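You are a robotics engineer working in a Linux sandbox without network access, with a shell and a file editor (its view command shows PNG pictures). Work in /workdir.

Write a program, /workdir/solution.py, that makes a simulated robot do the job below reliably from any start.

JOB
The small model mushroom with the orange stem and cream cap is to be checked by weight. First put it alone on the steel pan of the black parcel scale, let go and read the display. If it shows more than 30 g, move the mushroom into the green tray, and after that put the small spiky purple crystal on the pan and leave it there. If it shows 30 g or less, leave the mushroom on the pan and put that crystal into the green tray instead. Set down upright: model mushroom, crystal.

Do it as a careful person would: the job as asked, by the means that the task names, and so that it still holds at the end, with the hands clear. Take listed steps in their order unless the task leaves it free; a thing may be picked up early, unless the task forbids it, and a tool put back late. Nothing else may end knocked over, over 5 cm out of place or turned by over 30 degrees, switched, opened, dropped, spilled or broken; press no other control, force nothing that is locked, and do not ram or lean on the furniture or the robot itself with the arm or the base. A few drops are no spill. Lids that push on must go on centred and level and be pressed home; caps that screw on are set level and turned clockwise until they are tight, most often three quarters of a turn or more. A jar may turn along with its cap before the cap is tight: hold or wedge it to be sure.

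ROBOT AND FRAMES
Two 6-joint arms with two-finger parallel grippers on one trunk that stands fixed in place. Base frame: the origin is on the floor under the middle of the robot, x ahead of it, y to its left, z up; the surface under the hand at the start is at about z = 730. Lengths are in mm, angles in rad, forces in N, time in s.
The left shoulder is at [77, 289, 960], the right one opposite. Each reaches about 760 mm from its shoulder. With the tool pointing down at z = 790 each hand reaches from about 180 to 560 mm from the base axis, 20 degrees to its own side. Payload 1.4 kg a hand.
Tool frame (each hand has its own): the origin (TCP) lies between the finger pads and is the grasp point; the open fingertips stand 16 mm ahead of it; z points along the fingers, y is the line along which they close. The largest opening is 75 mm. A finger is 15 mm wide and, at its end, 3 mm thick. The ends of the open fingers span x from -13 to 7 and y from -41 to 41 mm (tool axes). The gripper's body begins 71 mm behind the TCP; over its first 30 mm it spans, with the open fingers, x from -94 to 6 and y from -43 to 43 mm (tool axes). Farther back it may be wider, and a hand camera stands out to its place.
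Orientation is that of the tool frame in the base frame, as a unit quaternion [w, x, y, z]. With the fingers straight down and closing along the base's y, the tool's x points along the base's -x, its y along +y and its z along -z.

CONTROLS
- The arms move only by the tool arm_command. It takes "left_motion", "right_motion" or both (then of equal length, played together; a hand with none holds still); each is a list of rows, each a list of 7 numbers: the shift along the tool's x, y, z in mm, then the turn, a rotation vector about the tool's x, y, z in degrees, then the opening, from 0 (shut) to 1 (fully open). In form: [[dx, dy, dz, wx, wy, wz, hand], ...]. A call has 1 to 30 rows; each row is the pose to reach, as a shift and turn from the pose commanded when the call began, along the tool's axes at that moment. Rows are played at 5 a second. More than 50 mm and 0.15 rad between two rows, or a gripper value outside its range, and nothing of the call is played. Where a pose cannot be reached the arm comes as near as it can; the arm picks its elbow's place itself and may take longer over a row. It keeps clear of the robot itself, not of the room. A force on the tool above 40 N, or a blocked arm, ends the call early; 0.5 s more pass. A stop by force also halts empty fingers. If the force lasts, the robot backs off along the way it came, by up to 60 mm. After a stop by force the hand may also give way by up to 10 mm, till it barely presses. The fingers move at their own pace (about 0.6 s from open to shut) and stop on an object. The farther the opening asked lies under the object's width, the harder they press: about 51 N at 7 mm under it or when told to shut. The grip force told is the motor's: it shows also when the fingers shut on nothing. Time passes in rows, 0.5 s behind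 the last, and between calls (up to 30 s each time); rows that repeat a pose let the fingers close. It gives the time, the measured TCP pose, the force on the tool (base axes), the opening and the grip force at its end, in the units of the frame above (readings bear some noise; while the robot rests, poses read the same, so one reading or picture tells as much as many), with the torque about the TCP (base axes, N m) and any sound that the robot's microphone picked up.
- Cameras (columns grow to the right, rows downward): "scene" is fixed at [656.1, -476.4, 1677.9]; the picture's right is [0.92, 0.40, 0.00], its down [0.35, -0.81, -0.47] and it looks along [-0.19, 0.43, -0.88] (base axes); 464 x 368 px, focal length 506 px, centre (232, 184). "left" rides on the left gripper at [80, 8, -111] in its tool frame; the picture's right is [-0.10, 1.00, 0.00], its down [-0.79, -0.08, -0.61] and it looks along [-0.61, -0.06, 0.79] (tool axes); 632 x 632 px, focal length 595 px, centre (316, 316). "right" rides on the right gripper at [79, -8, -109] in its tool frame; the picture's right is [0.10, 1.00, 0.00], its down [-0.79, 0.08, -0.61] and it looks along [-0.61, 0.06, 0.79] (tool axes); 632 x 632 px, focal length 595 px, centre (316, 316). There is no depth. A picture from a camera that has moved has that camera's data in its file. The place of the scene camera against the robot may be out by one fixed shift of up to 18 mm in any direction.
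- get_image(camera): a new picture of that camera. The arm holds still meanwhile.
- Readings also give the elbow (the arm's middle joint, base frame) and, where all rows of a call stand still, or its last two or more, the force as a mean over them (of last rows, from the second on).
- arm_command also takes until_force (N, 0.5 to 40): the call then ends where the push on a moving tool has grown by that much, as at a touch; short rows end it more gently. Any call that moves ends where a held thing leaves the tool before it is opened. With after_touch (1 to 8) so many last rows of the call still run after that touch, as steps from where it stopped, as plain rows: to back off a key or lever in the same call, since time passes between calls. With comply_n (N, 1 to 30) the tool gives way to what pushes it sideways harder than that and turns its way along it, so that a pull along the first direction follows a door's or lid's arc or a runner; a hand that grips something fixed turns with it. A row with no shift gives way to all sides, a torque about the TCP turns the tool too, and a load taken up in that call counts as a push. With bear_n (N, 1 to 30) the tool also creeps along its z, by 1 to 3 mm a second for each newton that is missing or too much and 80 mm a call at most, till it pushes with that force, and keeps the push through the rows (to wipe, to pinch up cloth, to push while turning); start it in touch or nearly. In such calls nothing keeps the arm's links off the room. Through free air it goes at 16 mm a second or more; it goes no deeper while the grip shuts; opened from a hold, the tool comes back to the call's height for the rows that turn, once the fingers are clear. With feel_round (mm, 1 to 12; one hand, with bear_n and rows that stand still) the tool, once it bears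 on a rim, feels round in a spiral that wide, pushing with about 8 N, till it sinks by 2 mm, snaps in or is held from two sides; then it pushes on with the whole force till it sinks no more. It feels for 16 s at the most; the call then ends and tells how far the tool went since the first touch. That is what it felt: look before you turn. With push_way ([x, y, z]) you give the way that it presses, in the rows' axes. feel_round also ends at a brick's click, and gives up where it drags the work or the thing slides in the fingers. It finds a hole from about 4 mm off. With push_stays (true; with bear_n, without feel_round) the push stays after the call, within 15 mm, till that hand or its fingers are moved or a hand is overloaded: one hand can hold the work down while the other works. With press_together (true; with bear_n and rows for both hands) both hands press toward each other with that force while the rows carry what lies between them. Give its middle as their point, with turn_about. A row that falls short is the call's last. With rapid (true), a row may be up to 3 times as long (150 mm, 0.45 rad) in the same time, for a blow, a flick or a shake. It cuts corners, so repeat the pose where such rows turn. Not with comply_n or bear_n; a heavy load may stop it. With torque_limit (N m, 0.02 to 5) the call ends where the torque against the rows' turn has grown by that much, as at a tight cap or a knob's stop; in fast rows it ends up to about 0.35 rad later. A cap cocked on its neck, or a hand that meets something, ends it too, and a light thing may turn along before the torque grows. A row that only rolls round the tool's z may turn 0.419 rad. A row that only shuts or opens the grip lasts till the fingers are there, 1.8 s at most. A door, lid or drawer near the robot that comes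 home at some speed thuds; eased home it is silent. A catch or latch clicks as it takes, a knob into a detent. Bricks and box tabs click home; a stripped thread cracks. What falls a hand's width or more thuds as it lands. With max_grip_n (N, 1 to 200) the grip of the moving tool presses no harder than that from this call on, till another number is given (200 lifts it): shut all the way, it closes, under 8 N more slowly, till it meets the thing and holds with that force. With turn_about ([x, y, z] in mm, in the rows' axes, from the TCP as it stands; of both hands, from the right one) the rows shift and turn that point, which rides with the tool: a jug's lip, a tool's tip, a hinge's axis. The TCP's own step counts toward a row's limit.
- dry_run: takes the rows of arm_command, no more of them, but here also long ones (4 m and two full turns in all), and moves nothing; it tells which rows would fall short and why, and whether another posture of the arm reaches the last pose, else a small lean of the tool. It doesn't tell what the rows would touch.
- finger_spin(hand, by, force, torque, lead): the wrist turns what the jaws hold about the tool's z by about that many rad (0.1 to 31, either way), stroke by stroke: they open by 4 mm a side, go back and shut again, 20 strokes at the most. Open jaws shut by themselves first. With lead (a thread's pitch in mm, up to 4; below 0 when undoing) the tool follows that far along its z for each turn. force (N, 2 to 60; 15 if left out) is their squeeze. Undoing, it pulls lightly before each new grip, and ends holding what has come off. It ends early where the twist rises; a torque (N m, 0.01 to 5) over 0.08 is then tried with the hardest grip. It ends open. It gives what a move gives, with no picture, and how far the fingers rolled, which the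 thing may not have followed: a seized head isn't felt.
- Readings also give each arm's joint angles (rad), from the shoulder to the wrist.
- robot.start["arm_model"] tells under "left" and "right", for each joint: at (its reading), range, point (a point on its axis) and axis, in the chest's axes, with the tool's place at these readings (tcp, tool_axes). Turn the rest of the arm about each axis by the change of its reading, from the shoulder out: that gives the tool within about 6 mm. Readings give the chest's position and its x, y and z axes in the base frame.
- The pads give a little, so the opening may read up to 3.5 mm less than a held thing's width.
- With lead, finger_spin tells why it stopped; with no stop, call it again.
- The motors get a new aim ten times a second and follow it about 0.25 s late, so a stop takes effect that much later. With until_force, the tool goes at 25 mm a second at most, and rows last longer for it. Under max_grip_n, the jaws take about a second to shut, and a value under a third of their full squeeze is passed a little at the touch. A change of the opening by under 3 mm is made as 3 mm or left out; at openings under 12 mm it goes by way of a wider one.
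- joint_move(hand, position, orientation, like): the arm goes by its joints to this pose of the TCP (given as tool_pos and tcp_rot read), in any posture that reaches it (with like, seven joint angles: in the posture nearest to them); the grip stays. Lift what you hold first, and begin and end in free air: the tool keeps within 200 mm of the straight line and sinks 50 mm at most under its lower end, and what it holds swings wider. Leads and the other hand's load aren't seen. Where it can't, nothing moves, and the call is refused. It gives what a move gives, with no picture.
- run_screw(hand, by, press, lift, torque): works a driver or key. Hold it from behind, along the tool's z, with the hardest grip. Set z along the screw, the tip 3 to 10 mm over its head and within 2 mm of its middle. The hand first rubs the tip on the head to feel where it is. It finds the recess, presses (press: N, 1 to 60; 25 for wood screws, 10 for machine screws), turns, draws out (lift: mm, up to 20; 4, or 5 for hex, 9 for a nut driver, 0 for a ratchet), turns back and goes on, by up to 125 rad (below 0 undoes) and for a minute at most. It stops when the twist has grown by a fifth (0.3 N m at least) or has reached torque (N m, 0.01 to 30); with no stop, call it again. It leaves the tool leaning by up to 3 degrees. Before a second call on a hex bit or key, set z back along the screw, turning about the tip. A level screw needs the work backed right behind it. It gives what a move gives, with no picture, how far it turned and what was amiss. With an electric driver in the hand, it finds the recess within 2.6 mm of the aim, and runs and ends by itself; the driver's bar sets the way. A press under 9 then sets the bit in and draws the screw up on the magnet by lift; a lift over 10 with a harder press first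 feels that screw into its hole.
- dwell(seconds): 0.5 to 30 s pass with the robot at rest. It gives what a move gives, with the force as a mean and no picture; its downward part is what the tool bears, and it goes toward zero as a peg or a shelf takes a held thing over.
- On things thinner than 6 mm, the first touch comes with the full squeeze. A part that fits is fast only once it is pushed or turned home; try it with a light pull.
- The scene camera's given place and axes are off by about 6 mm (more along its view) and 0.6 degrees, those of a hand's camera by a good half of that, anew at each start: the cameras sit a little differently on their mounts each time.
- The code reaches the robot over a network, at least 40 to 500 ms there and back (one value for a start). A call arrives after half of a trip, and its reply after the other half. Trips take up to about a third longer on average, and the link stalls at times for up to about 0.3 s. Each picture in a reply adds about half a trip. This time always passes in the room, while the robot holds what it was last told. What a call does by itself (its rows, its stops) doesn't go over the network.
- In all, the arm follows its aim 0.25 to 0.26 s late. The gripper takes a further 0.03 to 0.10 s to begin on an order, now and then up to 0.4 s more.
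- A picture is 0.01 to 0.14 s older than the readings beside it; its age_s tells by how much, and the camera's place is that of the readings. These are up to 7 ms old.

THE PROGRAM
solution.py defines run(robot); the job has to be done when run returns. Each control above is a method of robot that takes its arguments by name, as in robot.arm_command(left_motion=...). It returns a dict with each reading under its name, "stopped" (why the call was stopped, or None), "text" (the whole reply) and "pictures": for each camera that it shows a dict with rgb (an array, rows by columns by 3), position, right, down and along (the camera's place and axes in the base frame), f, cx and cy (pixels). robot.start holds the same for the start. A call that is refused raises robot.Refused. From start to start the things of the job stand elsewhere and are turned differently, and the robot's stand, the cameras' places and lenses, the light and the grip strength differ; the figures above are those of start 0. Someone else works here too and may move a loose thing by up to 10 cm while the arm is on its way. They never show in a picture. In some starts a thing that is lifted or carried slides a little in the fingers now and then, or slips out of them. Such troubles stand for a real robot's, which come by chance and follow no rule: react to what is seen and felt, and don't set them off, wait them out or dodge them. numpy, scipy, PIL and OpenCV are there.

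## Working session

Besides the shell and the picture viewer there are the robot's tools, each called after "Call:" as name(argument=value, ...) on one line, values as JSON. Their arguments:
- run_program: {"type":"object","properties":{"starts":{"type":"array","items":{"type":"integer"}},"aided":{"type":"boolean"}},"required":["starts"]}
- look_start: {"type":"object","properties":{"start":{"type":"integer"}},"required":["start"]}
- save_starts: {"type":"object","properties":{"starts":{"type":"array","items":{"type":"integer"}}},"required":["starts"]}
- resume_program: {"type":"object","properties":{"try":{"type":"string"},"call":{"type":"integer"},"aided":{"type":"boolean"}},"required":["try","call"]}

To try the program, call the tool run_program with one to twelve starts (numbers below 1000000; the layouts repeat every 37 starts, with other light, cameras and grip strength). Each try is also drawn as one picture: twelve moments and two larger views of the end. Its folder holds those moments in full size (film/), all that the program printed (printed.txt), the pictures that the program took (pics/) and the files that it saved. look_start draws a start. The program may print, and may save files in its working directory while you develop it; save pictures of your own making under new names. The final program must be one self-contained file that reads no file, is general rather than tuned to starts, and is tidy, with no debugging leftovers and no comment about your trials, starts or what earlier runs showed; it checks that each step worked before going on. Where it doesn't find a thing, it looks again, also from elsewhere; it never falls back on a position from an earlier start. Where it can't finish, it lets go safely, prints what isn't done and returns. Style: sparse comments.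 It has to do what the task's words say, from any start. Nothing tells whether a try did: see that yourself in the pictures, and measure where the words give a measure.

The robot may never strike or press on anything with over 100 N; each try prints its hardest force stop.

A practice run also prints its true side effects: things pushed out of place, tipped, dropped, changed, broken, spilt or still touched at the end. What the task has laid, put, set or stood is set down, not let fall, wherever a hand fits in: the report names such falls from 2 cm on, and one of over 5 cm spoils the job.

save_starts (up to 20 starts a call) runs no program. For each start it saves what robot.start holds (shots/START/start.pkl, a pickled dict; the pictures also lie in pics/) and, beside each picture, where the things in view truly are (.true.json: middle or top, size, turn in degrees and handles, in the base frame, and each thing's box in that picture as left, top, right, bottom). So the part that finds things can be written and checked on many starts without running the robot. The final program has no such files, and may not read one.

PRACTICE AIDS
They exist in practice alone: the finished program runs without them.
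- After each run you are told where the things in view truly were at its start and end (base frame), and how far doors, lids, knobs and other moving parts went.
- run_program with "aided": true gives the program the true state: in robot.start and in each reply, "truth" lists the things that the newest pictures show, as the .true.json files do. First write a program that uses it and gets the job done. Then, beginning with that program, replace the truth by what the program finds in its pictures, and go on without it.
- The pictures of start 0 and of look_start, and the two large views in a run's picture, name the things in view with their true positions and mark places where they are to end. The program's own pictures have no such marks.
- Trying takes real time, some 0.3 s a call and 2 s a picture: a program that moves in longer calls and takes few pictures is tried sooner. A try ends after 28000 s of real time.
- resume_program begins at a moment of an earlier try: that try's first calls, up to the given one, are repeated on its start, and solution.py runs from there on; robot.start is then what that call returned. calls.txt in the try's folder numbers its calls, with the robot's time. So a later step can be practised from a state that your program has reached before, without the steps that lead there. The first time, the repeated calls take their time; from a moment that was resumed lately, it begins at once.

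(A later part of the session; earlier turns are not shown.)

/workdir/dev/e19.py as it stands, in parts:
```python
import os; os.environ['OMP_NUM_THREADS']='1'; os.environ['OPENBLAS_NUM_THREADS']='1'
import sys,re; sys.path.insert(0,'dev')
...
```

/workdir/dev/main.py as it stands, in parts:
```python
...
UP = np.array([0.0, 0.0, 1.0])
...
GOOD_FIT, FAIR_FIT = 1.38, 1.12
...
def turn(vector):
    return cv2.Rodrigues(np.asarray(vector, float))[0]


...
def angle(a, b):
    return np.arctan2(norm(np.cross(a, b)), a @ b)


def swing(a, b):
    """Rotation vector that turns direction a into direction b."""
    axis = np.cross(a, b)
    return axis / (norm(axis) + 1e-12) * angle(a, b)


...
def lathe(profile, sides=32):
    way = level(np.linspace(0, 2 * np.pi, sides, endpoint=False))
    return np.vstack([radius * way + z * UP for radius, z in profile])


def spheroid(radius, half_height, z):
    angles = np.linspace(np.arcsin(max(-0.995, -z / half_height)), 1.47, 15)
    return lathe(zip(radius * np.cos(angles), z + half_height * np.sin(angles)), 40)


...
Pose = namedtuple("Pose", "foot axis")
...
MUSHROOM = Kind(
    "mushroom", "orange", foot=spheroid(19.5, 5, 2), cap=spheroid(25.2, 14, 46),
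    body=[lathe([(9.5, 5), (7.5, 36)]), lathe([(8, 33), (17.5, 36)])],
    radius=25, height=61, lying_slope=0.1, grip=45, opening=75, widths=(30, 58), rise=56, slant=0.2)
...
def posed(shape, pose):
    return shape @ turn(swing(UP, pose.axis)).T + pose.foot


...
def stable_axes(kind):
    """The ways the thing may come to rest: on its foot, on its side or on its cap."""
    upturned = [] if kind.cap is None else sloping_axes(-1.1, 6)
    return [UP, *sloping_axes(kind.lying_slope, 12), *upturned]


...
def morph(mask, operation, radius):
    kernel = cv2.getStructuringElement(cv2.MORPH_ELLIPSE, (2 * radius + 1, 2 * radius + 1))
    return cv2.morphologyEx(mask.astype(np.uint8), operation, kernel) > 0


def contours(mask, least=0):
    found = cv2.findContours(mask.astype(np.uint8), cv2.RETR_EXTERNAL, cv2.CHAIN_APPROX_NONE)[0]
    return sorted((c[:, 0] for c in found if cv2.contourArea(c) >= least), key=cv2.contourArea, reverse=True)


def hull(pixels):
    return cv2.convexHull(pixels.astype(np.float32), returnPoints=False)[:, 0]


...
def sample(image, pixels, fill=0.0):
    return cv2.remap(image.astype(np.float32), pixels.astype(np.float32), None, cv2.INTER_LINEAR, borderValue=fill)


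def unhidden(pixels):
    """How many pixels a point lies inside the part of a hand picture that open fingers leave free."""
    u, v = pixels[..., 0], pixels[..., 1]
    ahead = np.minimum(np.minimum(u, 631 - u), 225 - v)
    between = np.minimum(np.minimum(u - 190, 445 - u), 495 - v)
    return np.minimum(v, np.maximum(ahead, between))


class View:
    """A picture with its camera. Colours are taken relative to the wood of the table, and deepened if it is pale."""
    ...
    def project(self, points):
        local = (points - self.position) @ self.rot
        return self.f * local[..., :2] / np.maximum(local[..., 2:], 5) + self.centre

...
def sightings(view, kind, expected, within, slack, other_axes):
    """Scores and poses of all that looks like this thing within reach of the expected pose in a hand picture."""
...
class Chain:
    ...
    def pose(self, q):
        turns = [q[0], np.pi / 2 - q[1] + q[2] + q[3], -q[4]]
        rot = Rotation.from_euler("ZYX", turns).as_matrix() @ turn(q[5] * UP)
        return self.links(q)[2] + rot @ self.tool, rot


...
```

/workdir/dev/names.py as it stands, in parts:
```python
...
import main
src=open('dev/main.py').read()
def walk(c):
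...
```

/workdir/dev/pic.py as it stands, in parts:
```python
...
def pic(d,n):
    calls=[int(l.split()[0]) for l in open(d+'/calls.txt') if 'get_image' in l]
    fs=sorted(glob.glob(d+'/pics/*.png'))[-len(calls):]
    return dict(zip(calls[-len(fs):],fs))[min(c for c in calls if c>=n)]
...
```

```bash
cd /workdir && sed -n 1,112p src/2_view.py; sed -n 275,412p src/2_view.py; sed -n 150,224p src/1_base.py
```

```text
# ---------------------------------------------------------------- pictures

def morph(mask, operation, radius):
    kernel = cv2.getStructuringElement(cv2.MORPH_ELLIPSE, (2 * radius + 1, 2 * radius + 1))
    return cv2.morphologyEx(mask.astype(np.uint8), operation, kernel) > 0


def contours(mask, least=0):
    found = cv2.findContours(mask.astype(np.uint8), cv2.RETR_EXTERNAL, cv2.CHAIN_APPROX_NONE)[0]
    return sorted((c[:, 0] for c in found if cv2.contourArea(c) >= least), key=cv2.contourArea, reverse=True)


def hull(pixels):
    return cv2.convexHull(pixels.astype(np.float32), returnPoints=False)[:, 0]


def paint(canvas, pixels, value=1):
    corners = np.clip(pixels[hull(pixels)], -4000, 4000)
    cv2.fillConvexPoly(canvas, np.round(corners * 8).astype(np.int32), value, shift=3)
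    return canvas


def outward(corners):
    sides = np.roll(corners, -1, axis=0) - corners
    return sides[:, ::-1] * [1, -1] / (norm(sides, axis=1, keepdims=True) + 1e-9)


def outside(pixels, probes):
    """Signed distance of the probes from the convex outline of the pixels."""
    corners = pixels[hull(pixels)]
    normals = outward(corners)
    return (probes @ normals.T - np.sum(normals * corners, axis=1)).max(axis=1)


def sample(image, pixels, fill=0.0):
    return cv2.remap(image.astype(np.float32), pixels.astype(np.float32), None, cv2.INTER_LINEAR, borderValue=fill)


def unhidden(pixels):
    """How many pixels a point lies inside the part of a hand picture that open fingers leave free."""
    u, v = pixels[..., 0], pixels[..., 1]
    ahead = np.minimum(np.minimum(u, 631 - u), 225 - v)
    between = np.minimum(np.minimum(u - 190, 445 - u), 495 - v)
    return np.minimum(v, np.maximum(ahead, between))


class View:
    """A picture with its camera. Colours are taken relative to the wood of the table, and deepened if it is pale."""

    def __init__(self, picture, wood=None):
        self.rgb = np.ascontiguousarray(picture["rgb"], np.uint8)
        self.position = np.array(picture["position"], float)
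        self.rot = Rotation.from_matrix(np.array([picture[k] for k in ("right", "down", "along")]).T).as_matrix()
        self.f = picture["f"]
        self.centre = np.array([picture["cx"], picture["cy"]]) - 0.5
        self.smooth = cv2.GaussianBlur(self.rgb.astype(np.float32), (0, 0), 0.8)
        log = np.log(self.smooth + 10)
        tan = cv2.inRange(cv2.cvtColor(self.rgb, cv2.COLOR_RGB2HSV), (13, 40, 70), (33, 160, 255)) > 0
        if wood is None or tan.mean() > 0.12:
            wood = np.median(log[tan] if tan.any() else log.reshape(-1, 3), axis=0)
        self.reference = wood
        log -= wood
        self.light = light = log[..., 1]
        depth = (np.clip(wood[1] - wood[2], 0.14, 0.34) / 0.34) ** 0.6
        red, blue = (log[..., 0] - light) / depth, (log[..., 2] - light) / depth
        self.wood = (abs(red - 0.02) < 0.13) & (abs(blue + 0.08) < 0.28) & (light > -1.2)
        self.grey = (abs(red + 0.12) < 0.18) & (abs(blue - 0.39) < 0.22)
        self.dark = self.grey & (light < -0.5)
        self.white = self.grey & ~self.wood & (light > -0.3)
        self.cream = (abs(red + 0.08) < 0.11) & (abs(blue - 0.22) < 0.13) & (light > 0.05)
        self.burnt_out = self.smooth[..., 1] > 250
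        self.green = (red < -0.35) & (blue < 0.12) & (light > -1.5)
        self.purple = (blue > 0.6) & (red > -0.05) & (blue - red > 0.45)
        self.orange = (red > 0.36) & (blue < 0.02)

    def project(self, points):
        local = (points - self.position) @ self.rot
        return self.f * local[..., :2] / np.maximum(local[..., 2:], 5) + self.centre

    def ray(self, pixels):
        flat = (np.asarray(pixels, float) - self.centre) / self.f
        return np.concatenate([flat, np.ones_like(flat[..., :1])], axis=-1) @ self.rot.T

    def on_plane(self, pixels, z):
        rays = self.ray(pixels)
        return self.position + rays * (z - self.position[2]) / np.minimum(rays[..., 2:], -1e-3)

    def blank(self):
        return np.zeros(self.light.shape, np.uint8)

    def table(self):
        patches = contours(morph(self.wood, cv2.MORPH_OPEN, 3), 2500)
        return paint(self.blank(), np.vstack(patches)) > 0 if patches else self.blank() > 0

    def covered(self, shapes):
        canvas = self.blank()
        for shape in shapes:
            paint(canvas, self.project(shape))
        return canvas > 0

    def margin(self):
        return unhidden(np.moveaxis(np.indices(self.light.shape)[::-1], 0, -1))

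    def lit(self, points):
        return sample(self.light, self.project(points)[None], -2).mean() > -0.7

    def footprints(self, mask, z):
        return [self.on_plane(c, z)[:, :2].astype(np.float32) for c in contours(mask, 12)]


# ---------------------------------------------------------------- finding things from above

def match_blob(view, kind, outline, axis):
    """Pose with this axis whose silhouette covers the blob, and how well it does."""
    size = np.ptp(outline, axis=0).max()
    low = np.maximum(outline.min(axis=0) - 0.5 * size, 0)
    high = np.minimum(outline.max(axis=0) + 0.5 * size, view.light.shape[::-1])
    zoom = 56 / size
    blob = np.zeros(np.ceil((high - low) * zoom).astype(int)[::-1], np.uint8)
    cv2.fillPoly(blob, [np.round((outline - low) * zoom * 8).astype(np.int32)], 1, shift=3)
    middle = np.argwhere(blob).mean(axis=0)[::-1]
    aim, depth = low + middle / zoom, view.f * zoom * np.sqrt(1000 / blob.sum())
    for _ in range(4):
        pose = Pose(view.position + view.ray(aim) * depth - 14 * axis, axis)
        drawn = np.zeros_like(blob)
        parts = [(shape, 1) for shape in (kind.foot, *kind.body)]
        if kind.cap is not None and (view.position - pose.foot) @ axis > 20:
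            parts.append((kind.cap, 0))
        for shape, value in parts:
            paint(drawn, (view.project(posed(shape, pose)) - low) * zoom, value)
        if drawn.sum() < 30:
            return 0.0, pose
        aim = aim + (middle - np.argwhere(drawn).mean(axis=0)[::-1]) / zoom
        depth *= np.sqrt(drawn.sum() / blob.sum())
    return (drawn & blob).sum() / (drawn | blob).sum(), pose


def rim(view, shape, pose):
    """Points of the shape on its silhouette, their pixels and their outward normals."""
    pixels = view.project(posed(shape, pose))
    order = hull(pixels)
    normals = outward(pixels[order])
    normals += np.roll(normals, 1, axis=0)
    return shape[order], pixels[order], normals / (norm(normals, axis=1, keepdims=True) + 1e-9)


def contrast(view, pixels, normals, step):
    change = sample(view.smooth, pixels + step * normals, np.nan) - sample(view.smooth, pixels - step * normals, np.nan)
    return np.nan_to_num(norm(change, axis=-1))


def find_edges(view, shape, pose, reach, mask):
    _, pixels, normals = rim(view, shape, pose)
    steps = np.arange(-reach, reach + 0.1, 0.5)
    normals = normals[:, None]
    probes = pixels[:, None] + normals * steps[:, None]
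    strength = contrast(view, probes, normals, 1) * np.exp(-0.5 * (steps / reach) ** 2)
    if mask is not None:
        strength *= (sample(mask, probes - 3 * normals) > 0.5) & (sample(mask, probes + 3.5 * normals) < 0.5)
    clear = strength.max(axis=1) > 7
    return probes[np.arange(len(probes)), strength.argmax(axis=1)][clear]


def lean_to_cap(view, kind, pose, slack):
    """Leans the pose so that the cap's outline lies on the strongest edges."""
    points, _, normals = rim(view, kind.cap, pose)
    grid = np.linspace(-1, 1, 25) * (2 + kind.grip * slack)
    shifts = np.stack(np.meshgrid(grid, grid, 2 * grid[::3]), axis=-1).reshape(-1, 3)
    shifts = shifts @ (turn(swing(view.rot[:, 2], unit(grip_point(kind, pose) - view.position))) @ view.rot).T
    pixels = view.project(posed(points, pose) + shifts[:, None])
    score = np.sqrt(np.minimum(contrast(view, pixels, normals, 2), 50)).mean(axis=1)
    shift = shifts[np.argmax(score - 0.01 * (shifts @ pose.axis) ** 2)]
    return Pose(pose.foot + shift, pose.axis)


def support(view, shape, pose, edges, tolerance):
    """The share of the shape's outline that has an edge on it."""
    _, pixels, _ = rim(view, shape, pose)
    return np.sum(abs(outside(pixels, edges)) < tolerance) / len(pixels)


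def refine(view, kind, pose, slack):
    """Fits the outlines of foot and cap, and tells how well they fit. The axis may change by about slack (rad)."""
    mask, expected = getattr(view, kind.colour), pose.axis
    across = turn(swing(UP, expected))[:, :2]

    def pose_of(x):
        return Pose(x[:3], unit(expected + across @ x[3:]))

    def residuals(x, parts, start):
        off = np.concatenate([outside(view.project(posed(shape, pose_of(x))), edges) for shape, edges in parts])
        return np.r_[off / (1 + off ** 2) ** 0.4, x[3:] / slack * 2, (x[:3] - start) / 10]

    def fit(parts, start):
        x = np.r_[start.foot, start.axis @ across / (start.axis @ expected)]
        scales = [1, 1, 1, 0.02, 0.02]
        return pose_of(least_squares(residuals, x, args=(parts, start.foot), x_scale=scales, max_nfev=15).x)

    zoom = view.f / norm(pose.foot - view.position)
    for reach in (4, 2):
        pose = fit([(kind.foot, find_edges(view, kind.foot, pose, max(4, reach * zoom), mask))], pose)
    cap_pose = lean_to_cap(view, kind, pose, slack) if kind.cap is not None else None
    for reach in (1.5, 0.8):
        parts = [(kind.foot, find_edges(view, kind.foot, pose, max(3, reach * zoom), mask))]
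        if kind.cap is not None:
            parts.append((kind.cap, find_edges(view, kind.cap, cap_pose, max(3, reach * zoom), None)))
        pose = cap_pose = fit(parts, pose)
    shares = np.array([support(view, shape, pose, edges, 0.5 + 0.25 * zoom) for shape, edges in parts])
    return 1 / np.mean(1 / (shares + 0.01)), pose


def trimmed(view, kind, outline, pose):
    """The part of the blob near this pose, without the side shoot or what joins it from behind."""
    spare = int(min(4 * view.f / norm(pose.foot - view.position), 30))
    near = morph(view.covered(posed(shape, pose) for shape in (kind.foot, *kind.body)), cv2.MORPH_DILATE, spare)
    blob = cv2.fillPoly(view.blank(), [outline], 1) > 0
    return contours(morph(blob & near, cv2.MORPH_OPEN, spare // 4), 150)[:1]


def fit_blob(view, kind, outline, guess, slack):
    """Score and pose of the best fit to the blob with about the guessed axis."""
    def scored(part, axis):
        overlap, pose = match_blob(view, kind, part, axis)
        quality, pose = refine(view, kind, pose, slack) if overlap > 0.55 else (0.0, pose)
        return overlap + quality, pose

    fits = [scored(outline, guess.axis)]
    if fits[0][0] < GOOD_FIT and kind.cap is not None:
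        fits += [scored(part, pose.axis) for pose in (guess, fits[0][1]) for part in trimmed(view, kind, outline, pose)]
    return max(fits, key=lambda fit: fit[0])


def sightings(view, kind, expected, within, slack, other_axes):
    """Scores and poses of all that looks like this thing within reach of the expected pose in a hand picture."""
    found = []
    least = 200 * (view.f / (norm(expected.foot - view.position) + within)) ** 2
    for outline in contours(morph(getattr(view, kind.colour), cv2.MORPH_CLOSE, 2), max(least, 150))[:8]:
        if norm(np.cross(unit(view.ray(outline.mean(axis=0))), expected.foot - view.position)) > within + 25:
            continue
        if kind.cap is None:
            outline = outline[hull(outline)]
        fits = [fit_blob(view, kind, outline, expected, slack)]
        if fits[0][0] < GOOD_FIT:
            matches = sorted((match_blob(view, kind, outline, axis) for axis in other_axes), key=lambda m: -m[0])
            others = (fit_blob(view, kind, outline, pose, 0.25) for _, pose in matches[:3])
            fits += [(score - 0.15, pose) for score, pose in others]
        found.append(max(fits, key=lambda fit: fit[0]))
    return [(score, pose) for score, pose in found if score > FAIR_FIT]



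@dataclass(eq=False)
class Kind:
    """A thing's shape round its own axis, and how it is gripped."""

    name: str
    colour: str
    foot: np.ndarray
    body: list
    cap: np.ndarray
    radius: float
    height: float
    lying_slope: float
    grip: float
    opening: float
    widths: tuple
    rise: float
    slant: float

    def envelope(self, pose, spare=0.0):
        return posed(lathe([(self.radius + spare, -spare), (self.radius + spare, self.height + spare)], 8), pose)


MUSHROOM = Kind(
    "mushroom", "orange", foot=spheroid(19.5, 5, 2), cap=spheroid(25.2, 14, 46),
    body=[lathe([(9.5, 5), (7.5, 36)]), lathe([(8, 33), (17.5, 36)])],
    radius=25, height=61, lying_slope=0.1, grip=45, opening=75, widths=(30, 58), rise=56, slant=0.2)
CRYSTAL = Kind(
    "crystal", "purple", foot=spheroid(15.6, 4.5, 3), cap=None, body=[lathe([(10, 5), (15, 22), (5, 39)])],
    radius=17, height=42, lying_slope=-0.06, grip=22, opening=54, widths=(8, 39), rise=50, slant=0.0)

SCALE_SHAPE = slab(SCALE_SIZE, 20, PAN - 0.5)
TRAY_SHAPE = np.vstack([slab(TRAY_SIZE, 11, TRAY_RIM), slab((151, 81), 11, TABLE + 6)])
RING_RADIUS, RING_WIDTH, RING_MIDDLE = 95, 50, TABLE + 103
RING_SHAPE, RING_HOLE = (lathe([(radius, -RING_WIDTH / 2), (radius, RING_WIDTH / 2)])[:, [0, 2, 1]] + RING_MIDDLE * UP
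                         for radius in (RING_RADIUS, RING_RADIUS - 7))


def posed(shape, pose):
    return shape @ turn(swing(UP, pose.axis)).T + pose.foot


def grip_point(kind, pose):
    return pose.foot + kind.grip * pose.axis


def stands(pose):
    return angle(pose.axis, UP) < 0.6


def sloping_axes(slope, count):
    return level(np.arange(count) * 2 * np.pi / count) * np.cos(slope) + np.sin(slope) * UP


def stable_axes(kind):
    """The ways the thing may come to rest: on its foot, on its side or on its cap."""
    upturned = [] if kind.cap is None else sloping_axes(-1.1, 6)
    return [UP, *sloping_axes(kind.lying_slope, 12), *upturned]


def settled_axis(kind, pose):
    """The axis of the thing standing or lying flat, unless it clearly rests another way."""
    if stands(pose):
        return UP
    flat = unit(unit(pose.axis * [1, 1, 0]) + kind.lying_slope * UP)
    return flat if angle(flat, pose.axis) < 0.25 else pose.axis


def resting(kind, point, axis):
    """The pose with this axis on a surface, at a point of it."""
    shape = np.vstack([part for part in (kind.foot, *kind.body, kind.cap) if part is not None])
    lowest = posed(shape, Pose(np.zeros(3), axis))[:, 2].min()
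    return Pose(point - lowest * UP, axis)
```

```bash
cd /workdir && ls -t dev | head -12; cat dev/e50.py; echo ------; cat dev/e49.py; echo -----; cat dev/topple.py; echo ----; cat dev/dbg.py
```

```text
final_076.py
main.py
which.py
u4.py
u3.py
e50.py
upturn.py
e49.py
u2.py
e48.py
u1.py
src_v9
from ed import F
with F('src/3_arm.py') as f:
    f.r('''                height = excess(states[..., 2] + frames(states)[..., 2, :] @ self.load.pose.foot, CARRY, 20)
''','''                height = excess(self.underside(states), CARRY, 20)
''')
    f.r('''    def route(self, goal):
''','''    def underside(self, states):
        """Height of the load's lowest part, whichever way up it is held."""
        (kind, pose, _), up = self.load, frames(states)[..., 2, :]
        return states[..., 2] + np.minimum(up @ pose.foot, up @ grip_point(kind, pose) - kind.radius)

    def route(self, goal):
''')
with F('src/4_job.py') as f:
    f.r('''        for _ in range(8):
            try:
                self.locate''','''        for _ in range(12):
            try:
                self.locate''')
------
from ed import F
with F('src/4_job.py') as f:
    f.r('''        dodges = list(product((0, -0.2, 0.2), (0, 4, 8, 12)) if first else product([0], (0, 7)))
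''','''        # A thing that rests on its cap needs the fingertips down by the surface.
        rises = (0, 4, 8, 12) if slope < 2.2 else (0, 3)
        dodges = list(product((0, -0.2, 0.2), rises) if first else product([0], (0, 7)))
''')
with F('src/3_arm.py') as f:
    f.r('return self.width > self.load.kind.widths[0]','return self.width > 4')
-----
# practice set-up: lay the load on its side once, somewhere on its way
_place = Job.place
def _faulty(j, arm, state, target, watch=False):
    rng = np.random.default_rng(int(j.robot.start['pictures']['scene']['rgb'].sum()) + globals().get('SEED', 0))
    which = rng.choice(globals().get('WHICH', [(MUSHROOM, PAN), (MUSHROOM, TRAY_FLOOR), (CRYSTAL, PAN)]))
    if _S.get('toppled') or not watch or (arm.load.kind, j.room.surface(target.foot)) != tuple(which): return _place(j, arm, state, target, watch)
    _S['toppled'] = 1
    held = arm.load.pose; foot = arm.to_room(held).foot
    for n in range(3000):
        if n % 30 == 0:
            p = j.room.under(foot + (target.foot - foot) * min(rng.uniform(0, 1.15), 1)); phi = rng.uniform(0, 6.28)
        rot = turn(rng.uniform(-1.5, 1.5) * UP) @ frames(arm.state)
        rot = turn(swing(rot @ held.axis, unit(1.3 * level(phi) + UP))) @ rot
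        s = state_of(p + UP * 26 - rot @ held.foot, rot)
        if arm.cost(s[None], opening=75)[0] < 4: break
    log('TOPPLE', arm.load.kind.name, p, np.degrees(phi), st(s))
    arm.travel(moved(s, 15 * UP)); arm.follow([s], 10); arm.grip(OPEN); arm.follow([moved(s, 45 * UP)], 10)
    raise Trouble('laid on its side')
Job.place = _faulty
----
# ---- development wrapper
import pickle, time, traceback
np.set_printoptions(precision=1, suppress=True, linewidth=200)
_F = None; _T = {}; _S = dict(t=0, n=0, pic=0)
def log(*a):
    print('%5.1f #%d' % (_S['t'], _S['n']), *a, file=_F, flush=True)
def st(s): return np.r_[s[:3], np.degrees(s[3:])]
def ps(p): return None if p is None else (p.foot, np.degrees(p.axis[:2]))
def tru(k):
    t = _T.get('model ' + k.name); return t and (t['centre'], t['tilt'], t.get('yaw'))
class _Spy:
    def __init__(s, r): s.r = r; s.start = r.start; s.Refused = r.Refused; s.note(r.start)
    def note(s, r):
        _S['t'] = r.get('time_s', _S['t'])
        for t in (r.get('truth') or [])[::-1]:
            o = _T.get(t['name']); _T[t['name']] = t
            if o and 'centre' in t and t['name'] not in ('model mushroom', 'model crystal', 'jointed lizard') and 130 > norm(np.subtract(o['centre'], t['centre'])) > 0.9: log('MOVED', t['name'], o['centre'], t['centre'])
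        return r
    def arm_command(s, **k):
        _S['n'] += 1; r = s.note(s.r.arm_command(**k))
        if r['stopped']: log('STOPPED', r['stopped'])
        if 'hear' in r['text'] or 'sound' in r['text']: log('SOUND', [l for l in r['text'].splitlines() if 'hear' in l or 'sound' in l])
        return r
    def joint_move(s, **k):
        _S['n'] += 1; log('JOINT_MOVE'); return s.note(s.r.joint_move(**k))
    def get_image(s, **k):
        _S['n'] += 1; return s.note(s.r.get_image(**k))
def _wrap(owner, name, fmt):
    f = owner[name] if isinstance(owner, dict) else getattr(owner, name)
    def g(*a, **k):
        try: r = f(*a, **k)
        except Trouble as e:
            log(name, 'TROUBLE', e); raise
        log(name, *fmt(r, *a, **k)); return r
    if isinstance(owner, dict): owner[name] = g
    else: setattr(owner, name, g)
G = globals()
_wrap(Arm, 'follow', lambda r, a, w, p: (a.side[0], 'to', st(w[-1]), 'err', st(a.state - w[-1]), 'lead', a.aim[0] - a.point, 'w', a.width))
_wrap(Arm, 'route', lambda r, a, g: (st(r[0]), st(r[1]), 'cost', a.cost(np.linspace(np.array([a.state, r[0], r[1]]), np.array(r), 16)).max(0)))
_wrap(Arm, 'nudge', lambda r, a, d: (d, a.state[:3]))
_wrap(Arm, 'grip', lambda r, a, o: (o, a.width, a.state[:3]))
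_wrap(Job, 'survey', lambda r, j: (np.array(j.room.scale), np.array(j.room.tray), [(_T[n]['centre'], _T[n]['yaw']) for n in ('parcel scale', 'finished parts tray') if n in _T]))
_wrap(Job, 'calibrate', lambda r, j, a, p: (a.side, p, np.array(j.room.scale), np.array(j.room.tray), 'eye', len(a.tips), a.true_eye() - a.eye))
_al = Arm.align
def _align(a, *k):
    s = a.state; r = _al(a, *k); log('align', a.side, r, st(a.state - s), np.degrees(a.errors[:6]), a.errors[6:]); return r
Arm.align = _align
_wrap(Arm, 'correct_height', lambda r, a, d: (round(d, 1),))
_wrap(Job, 'measure', lambda r, j, v, k, e, w: (k.name, ps(r), 'exp', e.foot, 'true', tru(k)))
_wrap(Job, 'check_hold', lambda r, j, a: ('grip in tool', grip_point(*a.load[:2]), 'axis', np.degrees(frames(a.state) @ a.load[1].axis)[:2], 'foot', a.state[:3] + frames(a.state) @ a.load[1].foot, 'true', tru(a.load[0])))
_wrap(Job, 'candidates', lambda r, j, v, k: (k.name, [p.foot for p in r]))
for _n in ('pick', 'place', 'locate', 'bring'): _wrap(Job, _n, lambda *a, **k: ('ok',))
_wrap(G, 'find_outline', lambda r, *a: (r, r and np.array(r) * [1, 1, 57.3] - np.array(_S['job'].room.scale or (0, 0, 0)) * [1, 1, 0] - [0, -455, 38],))
_wrap(G, 'read_face', lambda r, f: (r,))
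_wrap(G, 'display_face', lambda r, *a: (r is not None,))
_wrap(G, 'cheapest_move', lambda r, *a: (round(r[0], 1), r[1] and (r[1].arm.side, st(r[1].pick), st(r[1].drop))))
_run = run; _Job = Job.__init__
def _init(s, r): _Job(s, r); _S['job'] = s
Job.__init__ = _init
def run(robot):
    global _F
    _F = open('log.txt', 'w'); t0 = time.process_time()
    try: _run(_Spy(robot))
    except Exception: traceback.print_exc(file=_F); print(traceback.format_exc()[-600:])
    room = _S['job'].room
    if room.layers:
        im = np.full(room.GRID.shape, 255, np.uint8)
        for (d, top), c in zip(room.layers, (120, 0)): im[d == 0] = c
        for sh in room.things(0) + [room.scale.to_room(SCALE_SHAPE), room.tray.to_room(TRAY_SHAPE)] + ([room.ring.to_room(RING_SHAPE)] if room.ring else []):
            p = ((sh - room.GRID[0, 0])[:, 1::-1] / 4); cv2.polylines(im, [np.int32(p[hull(p)])], True, (0, 0, 255))
        cv2.imwrite('map.png', im[::-1, ::-1])
    log('cpu', time.process_time() - t0); _F.close()
```

```bash
cd /workdir && cat dev/u1.py; echo ----; cat dev/u4.py; echo ---; cat dev/pic.py; cat runs/074_start17/pics/115_right.json
```

```text
import sys, json, time
sys.path.insert(0,'dev')
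import numpy as np, cv2
from PIL import Image
from main import *
np.set_printoptions(precision=2, suppress=True, linewidth=200)
def load(f):
    j = json.load(open(f[:-4] + '.json')); j['rgb'] = np.array(Image.open(f).convert('RGB')); return j
P='runs/069_start492/pics/'
ref=View(load(P+'000_left.png')).reference
axes=[UP,*lying_axes(MUSHROOM,12)]+[unit(level(h)*0.6-UP) for h in np.arange(6)*np.pi/3]
out=[]
for n in (120,123,140,142,145,149,152,157,159):
    v=View(load(P+f'{n}_left.png'),ref)
    t=time.time()
    s=sightings(v,MUSHROOM,Pose(np.array([380,120,748.]),UP),150,0.08,axes)
    print(n,[(round(a,2),p.foot,p.axis,round(np.degrees(angle(p.axis,UP)))) for a,p in s],round(time.time()-t,1))
    im=v.rgb.copy()
    for a,p in s:
        for sh in (MUSHROOM.foot,MUSHROOM.cap):
            px=v.project(posed(sh,p)); cv2.polylines(im,[np.int32(px[hull(px)])],True,(0,255,255))
    out.append(im)
Image.fromarray(np.vstack([np.hstack(out[i:i+3]) for i in (0,3,6)])).resize((1400,1400)).save('/tmp/u1.png')
----
import sys, pickle
sys.path.insert(0,'dev')
from main import *
np.set_printoptions(precision=1, suppress=True, linewidth=200)
class R: start = pickle.load(open('shots/112/start.pkl','rb'))
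j=Job(R); r=j.room; r.unknown_below=TABLE
r.scale=Place(452,52,0); r.tray=Place(692,38,np.radians(-73))
r.poses[CRYSTAL]=Pose(np.array([540,-115,730.]),UP)
a=np.radians([-38.3,-35]); r.poses[MUSHROOM]=p=Pose(np.array([586,24.1,746.9]),np.r_[a,np.sqrt(1-a@a)])
for arm in j.arms:
    c,s=grips(arm,MUSHROOM,p,True,0)
    for i in np.argsort(c)[:4]: print(arm.side,round(c[i],1),np.degrees(LEANS[i]).round(),s[i,:3],np.degrees(s[i,3:]))
m=plan(j.arms,r,MUSHROOM,r.spots('tray')); print(m.arm.side,m.pick[:3],np.degrees(m.pick[3:]),m.drop[:3],np.degrees(m.drop[3:]))
---
import sys,glob
def pic(d,n):
    calls=[int(l.split()[0]) for l in open(d+'/calls.txt') if 'get_image' in l]
    fs=sorted(glob.glob(d+'/pics/*.png'))[-len(calls):]
    return dict(zip(calls[-len(fs):],fs))[min(c for c in calls if c>=n)]
if __name__=='__main__': print(*[pic(sys.argv[1],int(n)) for n in sys.argv[2:]])
{"position": [380.4, -151.5, 974.5], "right": [-0.5624, 0.8249, -0.0571], "down": [0.4273, 0.349, 0.834], "along": [0.7079, 0.4447, -0.5487], "f": 595.3, "cx": 316.0, "cy": 316.0, "age_s": 0.016}
```

```bash
cd /workdir && cat > dev/u5.py <<'E'
import sys, json, time
sys.path.insert(0,'dev')
import numpy as np, cv2
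from PIL import Image
from main import *
import main
np.set_printoptions(precision=2, suppress=True, linewidth=200)
def load(f):
    j = json.load(open(f[:-4] + '.json')); j['rgb'] = np.array(Image.open(f).convert('RGB')); return j
P='runs/074_start17/pics/'
out=[]
print(GOOD_FIT,FAIR_FIT)
main.FAIR_FIT=0
for n in ('115_right','117_right','122_right','140_left','145_left','147_left','152_left','154_left','157_left'):
    ref=View(load(P+'000_'+n[4:]+'.png')).reference
    v=View(load(P+f'{n}.png'),ref)
    t=time.time()
    s=sightings(v,MUSHROOM,Pose(np.array([602,-19,730.]),UP),100,0.08,stable_axes(MUSHROOM))
    print(n,[(round(a,2),p.foot,p.axis,round(np.degrees(angle(p.axis,UP)))) for a,p in s[:2]],round(time.time()-t,1))
    im=v.rgb.copy()
    cv2.drawContours(im,contours(morph(v.orange,cv2.MORPH_CLOSE,2),150),-1,(0,0,255),1)
    a,p=max(s,key=lambda x:x[0])
    for sh in (MUSHROOM.foot,MUSHROOM.cap,*MUSHROOM.body):
        px=v.project(posed(sh,p)); cv2.polylines(im,[np.int32(px[hull(px)])],True,(0,255,255))
    c=np.int32(v.project(p.foot+25*p.axis)); im=np.pad(im,((110,110),(110,110),(0,0)))
    out.append(im[c[1]:c[1]+220,c[0]:c[0]+220])
Image.fromarray(np.vstack([np.hstack(out[i:i+3]) for i in (0,3,6)])).resize((1320,1320)).save('/tmp/u1.png')
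E
python3 dev/u5.py
```

```text
1.38 1.12
115_right [(np.float64(0.93), array([605.91, -20.15, 755.45]), array([-0.76, -0.61,  0.22]), 77)] 1.0
117_right [(np.float64(1.01), array([560.43, -13.26, 801.76]), array([-0.79, -0.1 ,  0.61]), 53), (np.float64(0.94), array([880.55, -43.29, 731.84]), array([ 0.61, -0.79, -0.08]), 95)] 2.1
122_right [(np.float64(1.32), array([599.04,   4.14, 762.99]), array([ 0.63, -0.76,  0.13]), 83), (np.float64(0.87), array([839.05, -33.38, 753.59]), array([ 0.65, -0.76, -0.04]), 92)] 1.7
140_left [(np.float64(1.35), array([578.26, -17.01, 740.97]), array([ 0.55, -0.83,  0.11]), 84), (np.float64(0.88), array([716.78, -47.12, 766.5 ]), array([0.83, 0.55, 0.07]), 86)] 3.2
145_left [(np.float64(1.31), array([582.55, -16.7 , 742.33]), array([ 0.54, -0.83,  0.09]), 85), (np.float64(1.07), array([ 934.68, -152.32,  660.32]), array([ 0.54, -0.82, -0.2 ]), 102)] 3.4
147_left [(np.float64(1.27), array([584.11, -13.38, 743.07]), array([ 0.55, -0.84,  0.06]), 87), (np.float64(0.89), array([657.41, -57.41, 784.98]), array([0.05, 0.  , 1.  ]), 3)] 2.0
152_left [(np.float64(1.05), array([628.58, -19.34, 724.31]), array([ 0.73, -0.58, -0.37]), 112), (np.float64(1.01), array([814.21, -69.61, 728.25]), array([ 0.48, -0.86,  0.2 ]), 79)] 2.5
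154_left [(np.float64(1.43), array([590.85,  -8.99, 747.33]), array([ 0.55, -0.83,  0.12]), 83), (np.float64(1.03), array([753.5 , -63.34, 769.86]), array([ 0.08, -0.04,  1.  ]), 5)] 2.3
157_left [(np.float64(1.33), array([599.96,  -4.19, 750.9 ]), array([ 0.56, -0.83,  0.08]), 85), (np.float64(0.78), array([ 733.32, -293.42,  794.09]), array([-0.19, -0.97, -0.18]), 100)] 2.9
```

View /tmp/u1.png

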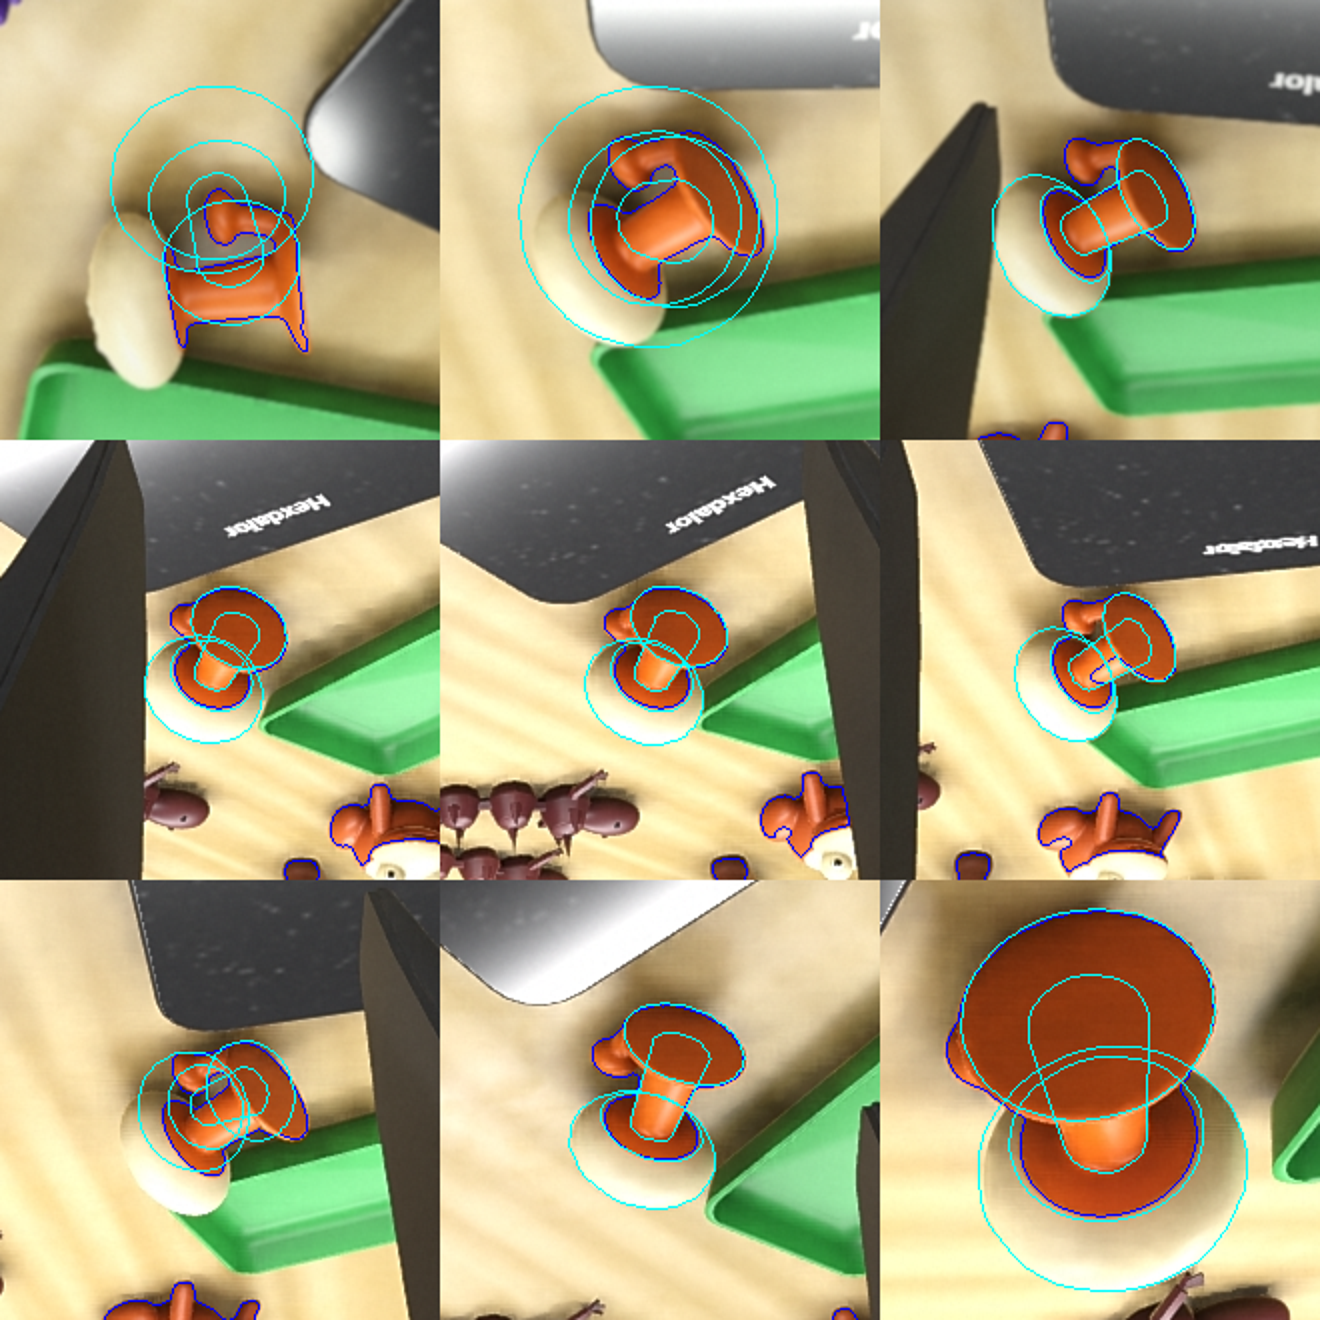

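```bash
cd /workdir && nproc && cat > dev/u6.py <<'E'
import sys, json, time, glob, re, pickle, os
sys.path.insert(0,'dev')
import numpy as np
from pic import pic
items=[]
for lg in sorted(glob.glob('runs/*/log.txt')):
    d=os.path.dirname(lg)
    for l in open(lg):
        m=re.match(r'\s*[\d.]+ #(\d+) measure (\w+) (None|\(.*\)) exp \[(.*?)\] true \(\[(.*?)\], (\d+)',l)
        if not m: continue
        try: f=pic(d,int(m[1]))
        except Exception: continue
        if 'scene' in f: continue
        items.append(dict(f=f,kind=m[2],found=m[3]!='None',exp=np.array(m[4].split(),float),true=np.array(m[5].split(','),float),tilt=int(m[6])))
pickle.dump(items,open('/tmp/items.pkl','wb'))
from collections import Counter
print(Counter((i['kind'],i['tilt']>45,i['found']) for i in items))
print(Counter(i['f'].split('/')[1] for i in items if i['tilt']>45 and i['kind']=='mushroom'))
print([i['f'] for i in items if '074_' in i['f']][10:16])
E
python3 dev/u6.py
```

```text
2
Counter({('mushroom', False, True): 900, ('crystal', False, True): 462, ('mushroom', True, False): 215, ('mushroom', True, True): 205, ('crystal', True, True): 110, ('mushroom', False, False): 24, ('crystal', True, False): 8, ('crystal', False, False): 8})
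Counter({'070_start492': 78, '073_start17': 65, '072_start8': 47, '074_start17': 20, '072_start26': 19, '016_start40': 18, '019_start41': 17, '072_start14': 14, '073_start14': 13, '073_start26': 13, '022_start54': 12, '020_start42': 11, '021_start50': 11, '054_start30': 11, '072_start20': 9, '073_start5': 8, '012_start26': 6, '021_start51': 6, '054_start17': 6, '072_start3': 6, '016_start41': 5, '020_start45': 5, '054_start11': 5, '049_start21': 3, '054_start7': 3, '063_start414': 3, '019_start40': 2, '021_start46': 2, '071_start492': 2})
['runs/074_start17/pics/030_right.png', 'runs/074_start17/pics/037_right.png', 'runs/074_start17/pics/040_right.png', 'runs/074_start17/pics/042_right.png', 'runs/074_start17/pics/045_right.png', 'runs/074_start17/pics/072_right.png']
```

```bash
cd /workdir && cat > dev/u7.py <<'E'
import sys, json, time, pickle, os
os.environ['OMP_NUM_THREADS']='1'; os.environ['OPENBLAS_NUM_THREADS']='1'
sys.path.insert(0,'dev')
import numpy as np, cv2
cv2.setNumThreads(1)
from PIL import Image
variant=sys.argv[1]; which=sys.argv[2]
src=open('dev/final_076.py').read()
def rep(a,b):
    global src
    assert src.count(a)==1,a
    src=src.replace(a,b)
if 'H' in variant:
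    rep('''    middle = np.argwhere(blob).mean(axis=0)[::-1]
''','''    if kind.cap is not None:
        blob &= sample(view.orange, low + np.moveaxis(np.indices(blob.shape)[::-1], 0, -1) / zoom) > 0
    middle = np.argwhere(blob).mean(axis=0)[::-1]
''')
if '6' in variant: rep('matches[:3]','matches[:6]')
if 'M' in variant: src=open('dev/main.py').read()
exec(src)
def load(f):
    j = json.load(open(f[:-4] + '.json')); j['rgb'] = np.array(Image.open(f).convert('RGB')); return j
items=pickle.load(open('/tmp/items.pkl','rb')); seen=[]; res={}
items=[i for i in items if i['kind']=='mushroom' and (i['tilt']>45)==(which=='lying')]
if which!='lying': items=items[::5]
t0=time.process_time()
for i in items:
    f=i['f']; j=json.load(open(f[:-4]+'.json'))
    key=np.r_[j['position'],i['true']]
    if any(norm(key-k)<10 for k in seen): continue
    seen.append(key)
    v=View(load(f),View(load(os.path.dirname(f)+'/000_'+f.split('_')[-1])).reference if os.path.exists(os.path.dirname(f)+'/000_'+f.split('_')[-1]) else None)
    d=norm(i['true']-v.position)
    if which=='lying' and (d<215 or unhidden(v.project(i['true']))<22*v.f/d): continue
    foot=np.r_[i['true'][:2],i['true'][2]-25] if which=='lying' else i['exp']
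    s=sightings(v,MUSHROOM,Pose(foot,UP),60,0.08,stable_axes(MUSHROOM))
    good=[(a,p) for a,p in s if norm(p.foot+30*p.axis-i['true'])<55 and abs(np.degrees(angle(p.axis,UP))-i['tilt'])<15]
    res[f]=(max([a for a,p in good],default=0),len(s)-len(good))
pickle.dump(res,open(f'/tmp/res_{variant}_{which}.pkl','wb'))
r=np.array(list(res.values()))
print(variant,which,len(r),'found',(r[:,0]>0).sum(),'mean',r[r[:,0]>0,0].mean().round(3),'wrong',r[:,1].sum(),'cpu',round((time.process_time()-t0)/len(r),2))
E
(python3 dev/u7.py A lying; python3 dev/u7.py 6 lying) & (python3 dev/u7.py H lying; python3 dev/u7.py H6 lying); wait
```

```text
A lying 118 found 59 mean 1.345 wrong 13.0 cpu 1.32
H lying 118 found 64 mean 1.341 wrong 12.0 cpu 1.34
6 lying 118 found 81 mean 1.349 wrong 8.0 cpu 2.12
H6 lying 118 found 81 mean 1.341 wrong 8.0 cpu 2.14
```

```bash
cd /workdir && python3 - <<'E'
s=open('dev/u7.py').read()
s=s.replace("if 'M' in variant:","if '9' in variant: rep('matches[:3]','matches[:10]')\nif 'X' in variant: rep('matches[:3]','matches')\nif 'M' in variant:")
open('dev/u7.py','w').write(s)
E
(python3 dev/u7.py X lying) & (python3 dev/u7.py HX lying); wait
```

```text
HX lying 118 found 89 mean 1.351 wrong 4.0 cpu 4.34
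X lying 118 found 91 mean 1.357 wrong 4.0 cpu 4.45
```

```bash
cd /workdir && cat > dev/u8.py <<'E'
import sys, json, pickle
sys.path.insert(0,'dev')
from main import *
from PIL import Image
def load(f):
    j = json.load(open(f[:-4] + '.json')); j['rgb'] = np.array(Image.open(f).convert('RGB')); return j
items={i['f']:i for i in pickle.load(open('/tmp/items.pkl','rb'))}
res=pickle.load(open(sys.argv[1],'rb'))
out=[]
for f,(a,w) in res.items():
    if a>0: continue
    v=View(load(f)); c=np.int32(v.project(items[f]['true']))
    im=np.pad(v.rgb,((110,110),(110,110),(0,0)))[c[1]:c[1]+220,c[0]:c[0]+220].copy()
    cv2.putText(im,f[5:].replace('/pics','').replace('start','')[:-4]+f' {items[f]["tilt"]} w{w}',(2,12),0,0.42,(255,0,255),1)
    out.append(im)
while len(out)%7: out.append(0*out[0])
Image.fromarray(np.vstack([np.hstack(out[i:i+7]) for i in range(0,len(out),7)])).save('/tmp/u1.png')
E
python3 dev/u8.py /tmp/res_X_lying.pkl
```

```text
(no output)
```

View /tmp/u1.png

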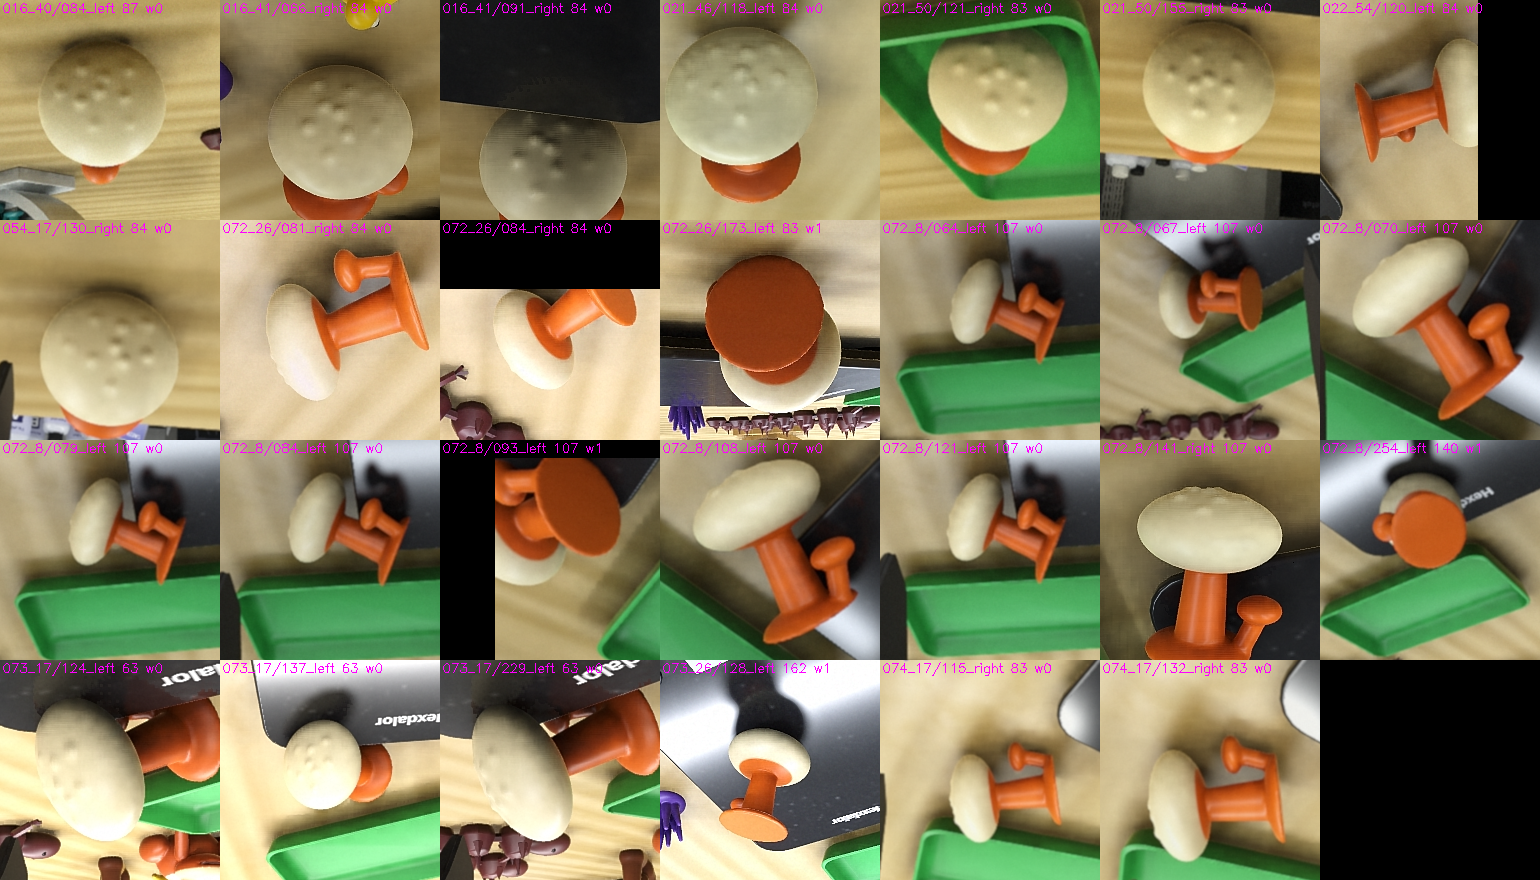

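```bash
cd /workdir && python3 - <<'E'
s=open('dev/u7.py').read()
s=s.replace("if 'M' in variant:",'''if 'S' in variant:
    rep("def match_blob(view, kind, outline, axis):",
"""SHOOT = [lathe([(4.3, 4)], 8) + [15, 0, 0], spheroid(7, 4, 21) + [20.5, 0, 0]]
SHOOT = [np.vstack([SHOOT[0], SHOOT[0] + [5, 0, 16]]), SHOOT[1]]
def match_blob(view, kind, outline, axis):
    sides = (0, 1, -1) if kind.cap is not None and angle(axis, UP) > 0.6 else (0,)
    return max((match_blob1(view, kind, outline, axis, side) for side in sides), key=lambda m: m[0])
def match_blob1(view, kind, outline, axis, side):""")
    rep("""        if kind.cap is not None and (view.position - pose.foot) @ axis > 20:
""","""        if side:
            x, y, _ = side * np.cross(axis, pose.foot - view.position) @ turn(swing(UP, axis))
            parts += [(s @ turn(np.arctan2(y, x) * UP).T, 1) for s in SHOOT]
        if kind.cap is not None and (view.position - pose.foot) @ axis > 20:
""")
if 'M' in variant:''')
open('dev/u7.py','w').write(s)
E
(python3 dev/u7.py S lying; python3 dev/u7.py A up; python3 dev/u7.py 6 up) & (python3 dev/u7.py S6 lying; python3 dev/u7.py S6 up); wait
```

```text
S lying 118 found 79 mean 1.366 wrong 11.0 cpu 1.38
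A up 173 found 154 mean 1.531 wrong 2.0 cpu 0.5
S6 lying 118 found 88 mean 1.364 wrong 11.0 cpu 2.32
6 up 173 found 154 mean 1.531 wrong 3.0 cpu 0.8
S6 up 173 found 154 mean 1.531 wrong 2.0 cpu 0.88
```

```bash
cd /workdir && (python3 dev/u7.py 9 lying) & (cd /workdir; python3 dev/u7.py X up); wait; cd /workdir; python3 - <<'E'
import pickle
a=pickle.load(open('/tmp/res_A_up.pkl','rb'))
for v in ('6','X'):
    b=pickle.load(open(f'/tmp/res_{v}_up.pkl','rb'))
    print(v,[(f,a[f],b[f]) for f in a if a[f]!=b[f]])
E
python3 dev/u8.py /tmp/res_A_up.pkl
```

```text
X up 173 found 154 mean 1.531 wrong 3.0 cpu 1.28
9 lying 118 found 89 mean 1.35 wrong 5.0 cpu 3.27
6 [('runs/012_start13/pics/101_left.png', (np.float64(1.527866939558353), 0), (np.float64(1.527866939558353), 1))]
X [('runs/012_start13/pics/101_left.png', (np.float64(1.527866939558353), 0), (np.float64(1.527866939558353), 1))]Traceback (most recent call last):
  File "/workdir/dev/u8.py", line 14, in <module>
    cv2.putText(im,f[5:].replace('/pics','').replace('start','')[:-4]+f' {items[f]["tilt"]} w{w}',(2,12),0,0.42,(255,0,255),1)
    ~~~~~~~~~~~^^^^^^^^^^^^^^^^^^^^^^^^^^^^^^^^^^^^^^^^^^^^^^^^^^^^^^^^^^^^^^^^^^^^^^^^^^^^^^^^^^^^^^^^^^^^^^^^^^^^^^^^^^^^^^^
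cv2.error: OpenCV(4.12.0) :-1: error: (-5:Bad argument) in function 'putText'
> Overload resolution failed:
>  - Layout of the output array img is incompatible with cv::Mat
>  - Expected Ptr<cv::UMat> for argument 'img'
```

View /tmp/u1.png

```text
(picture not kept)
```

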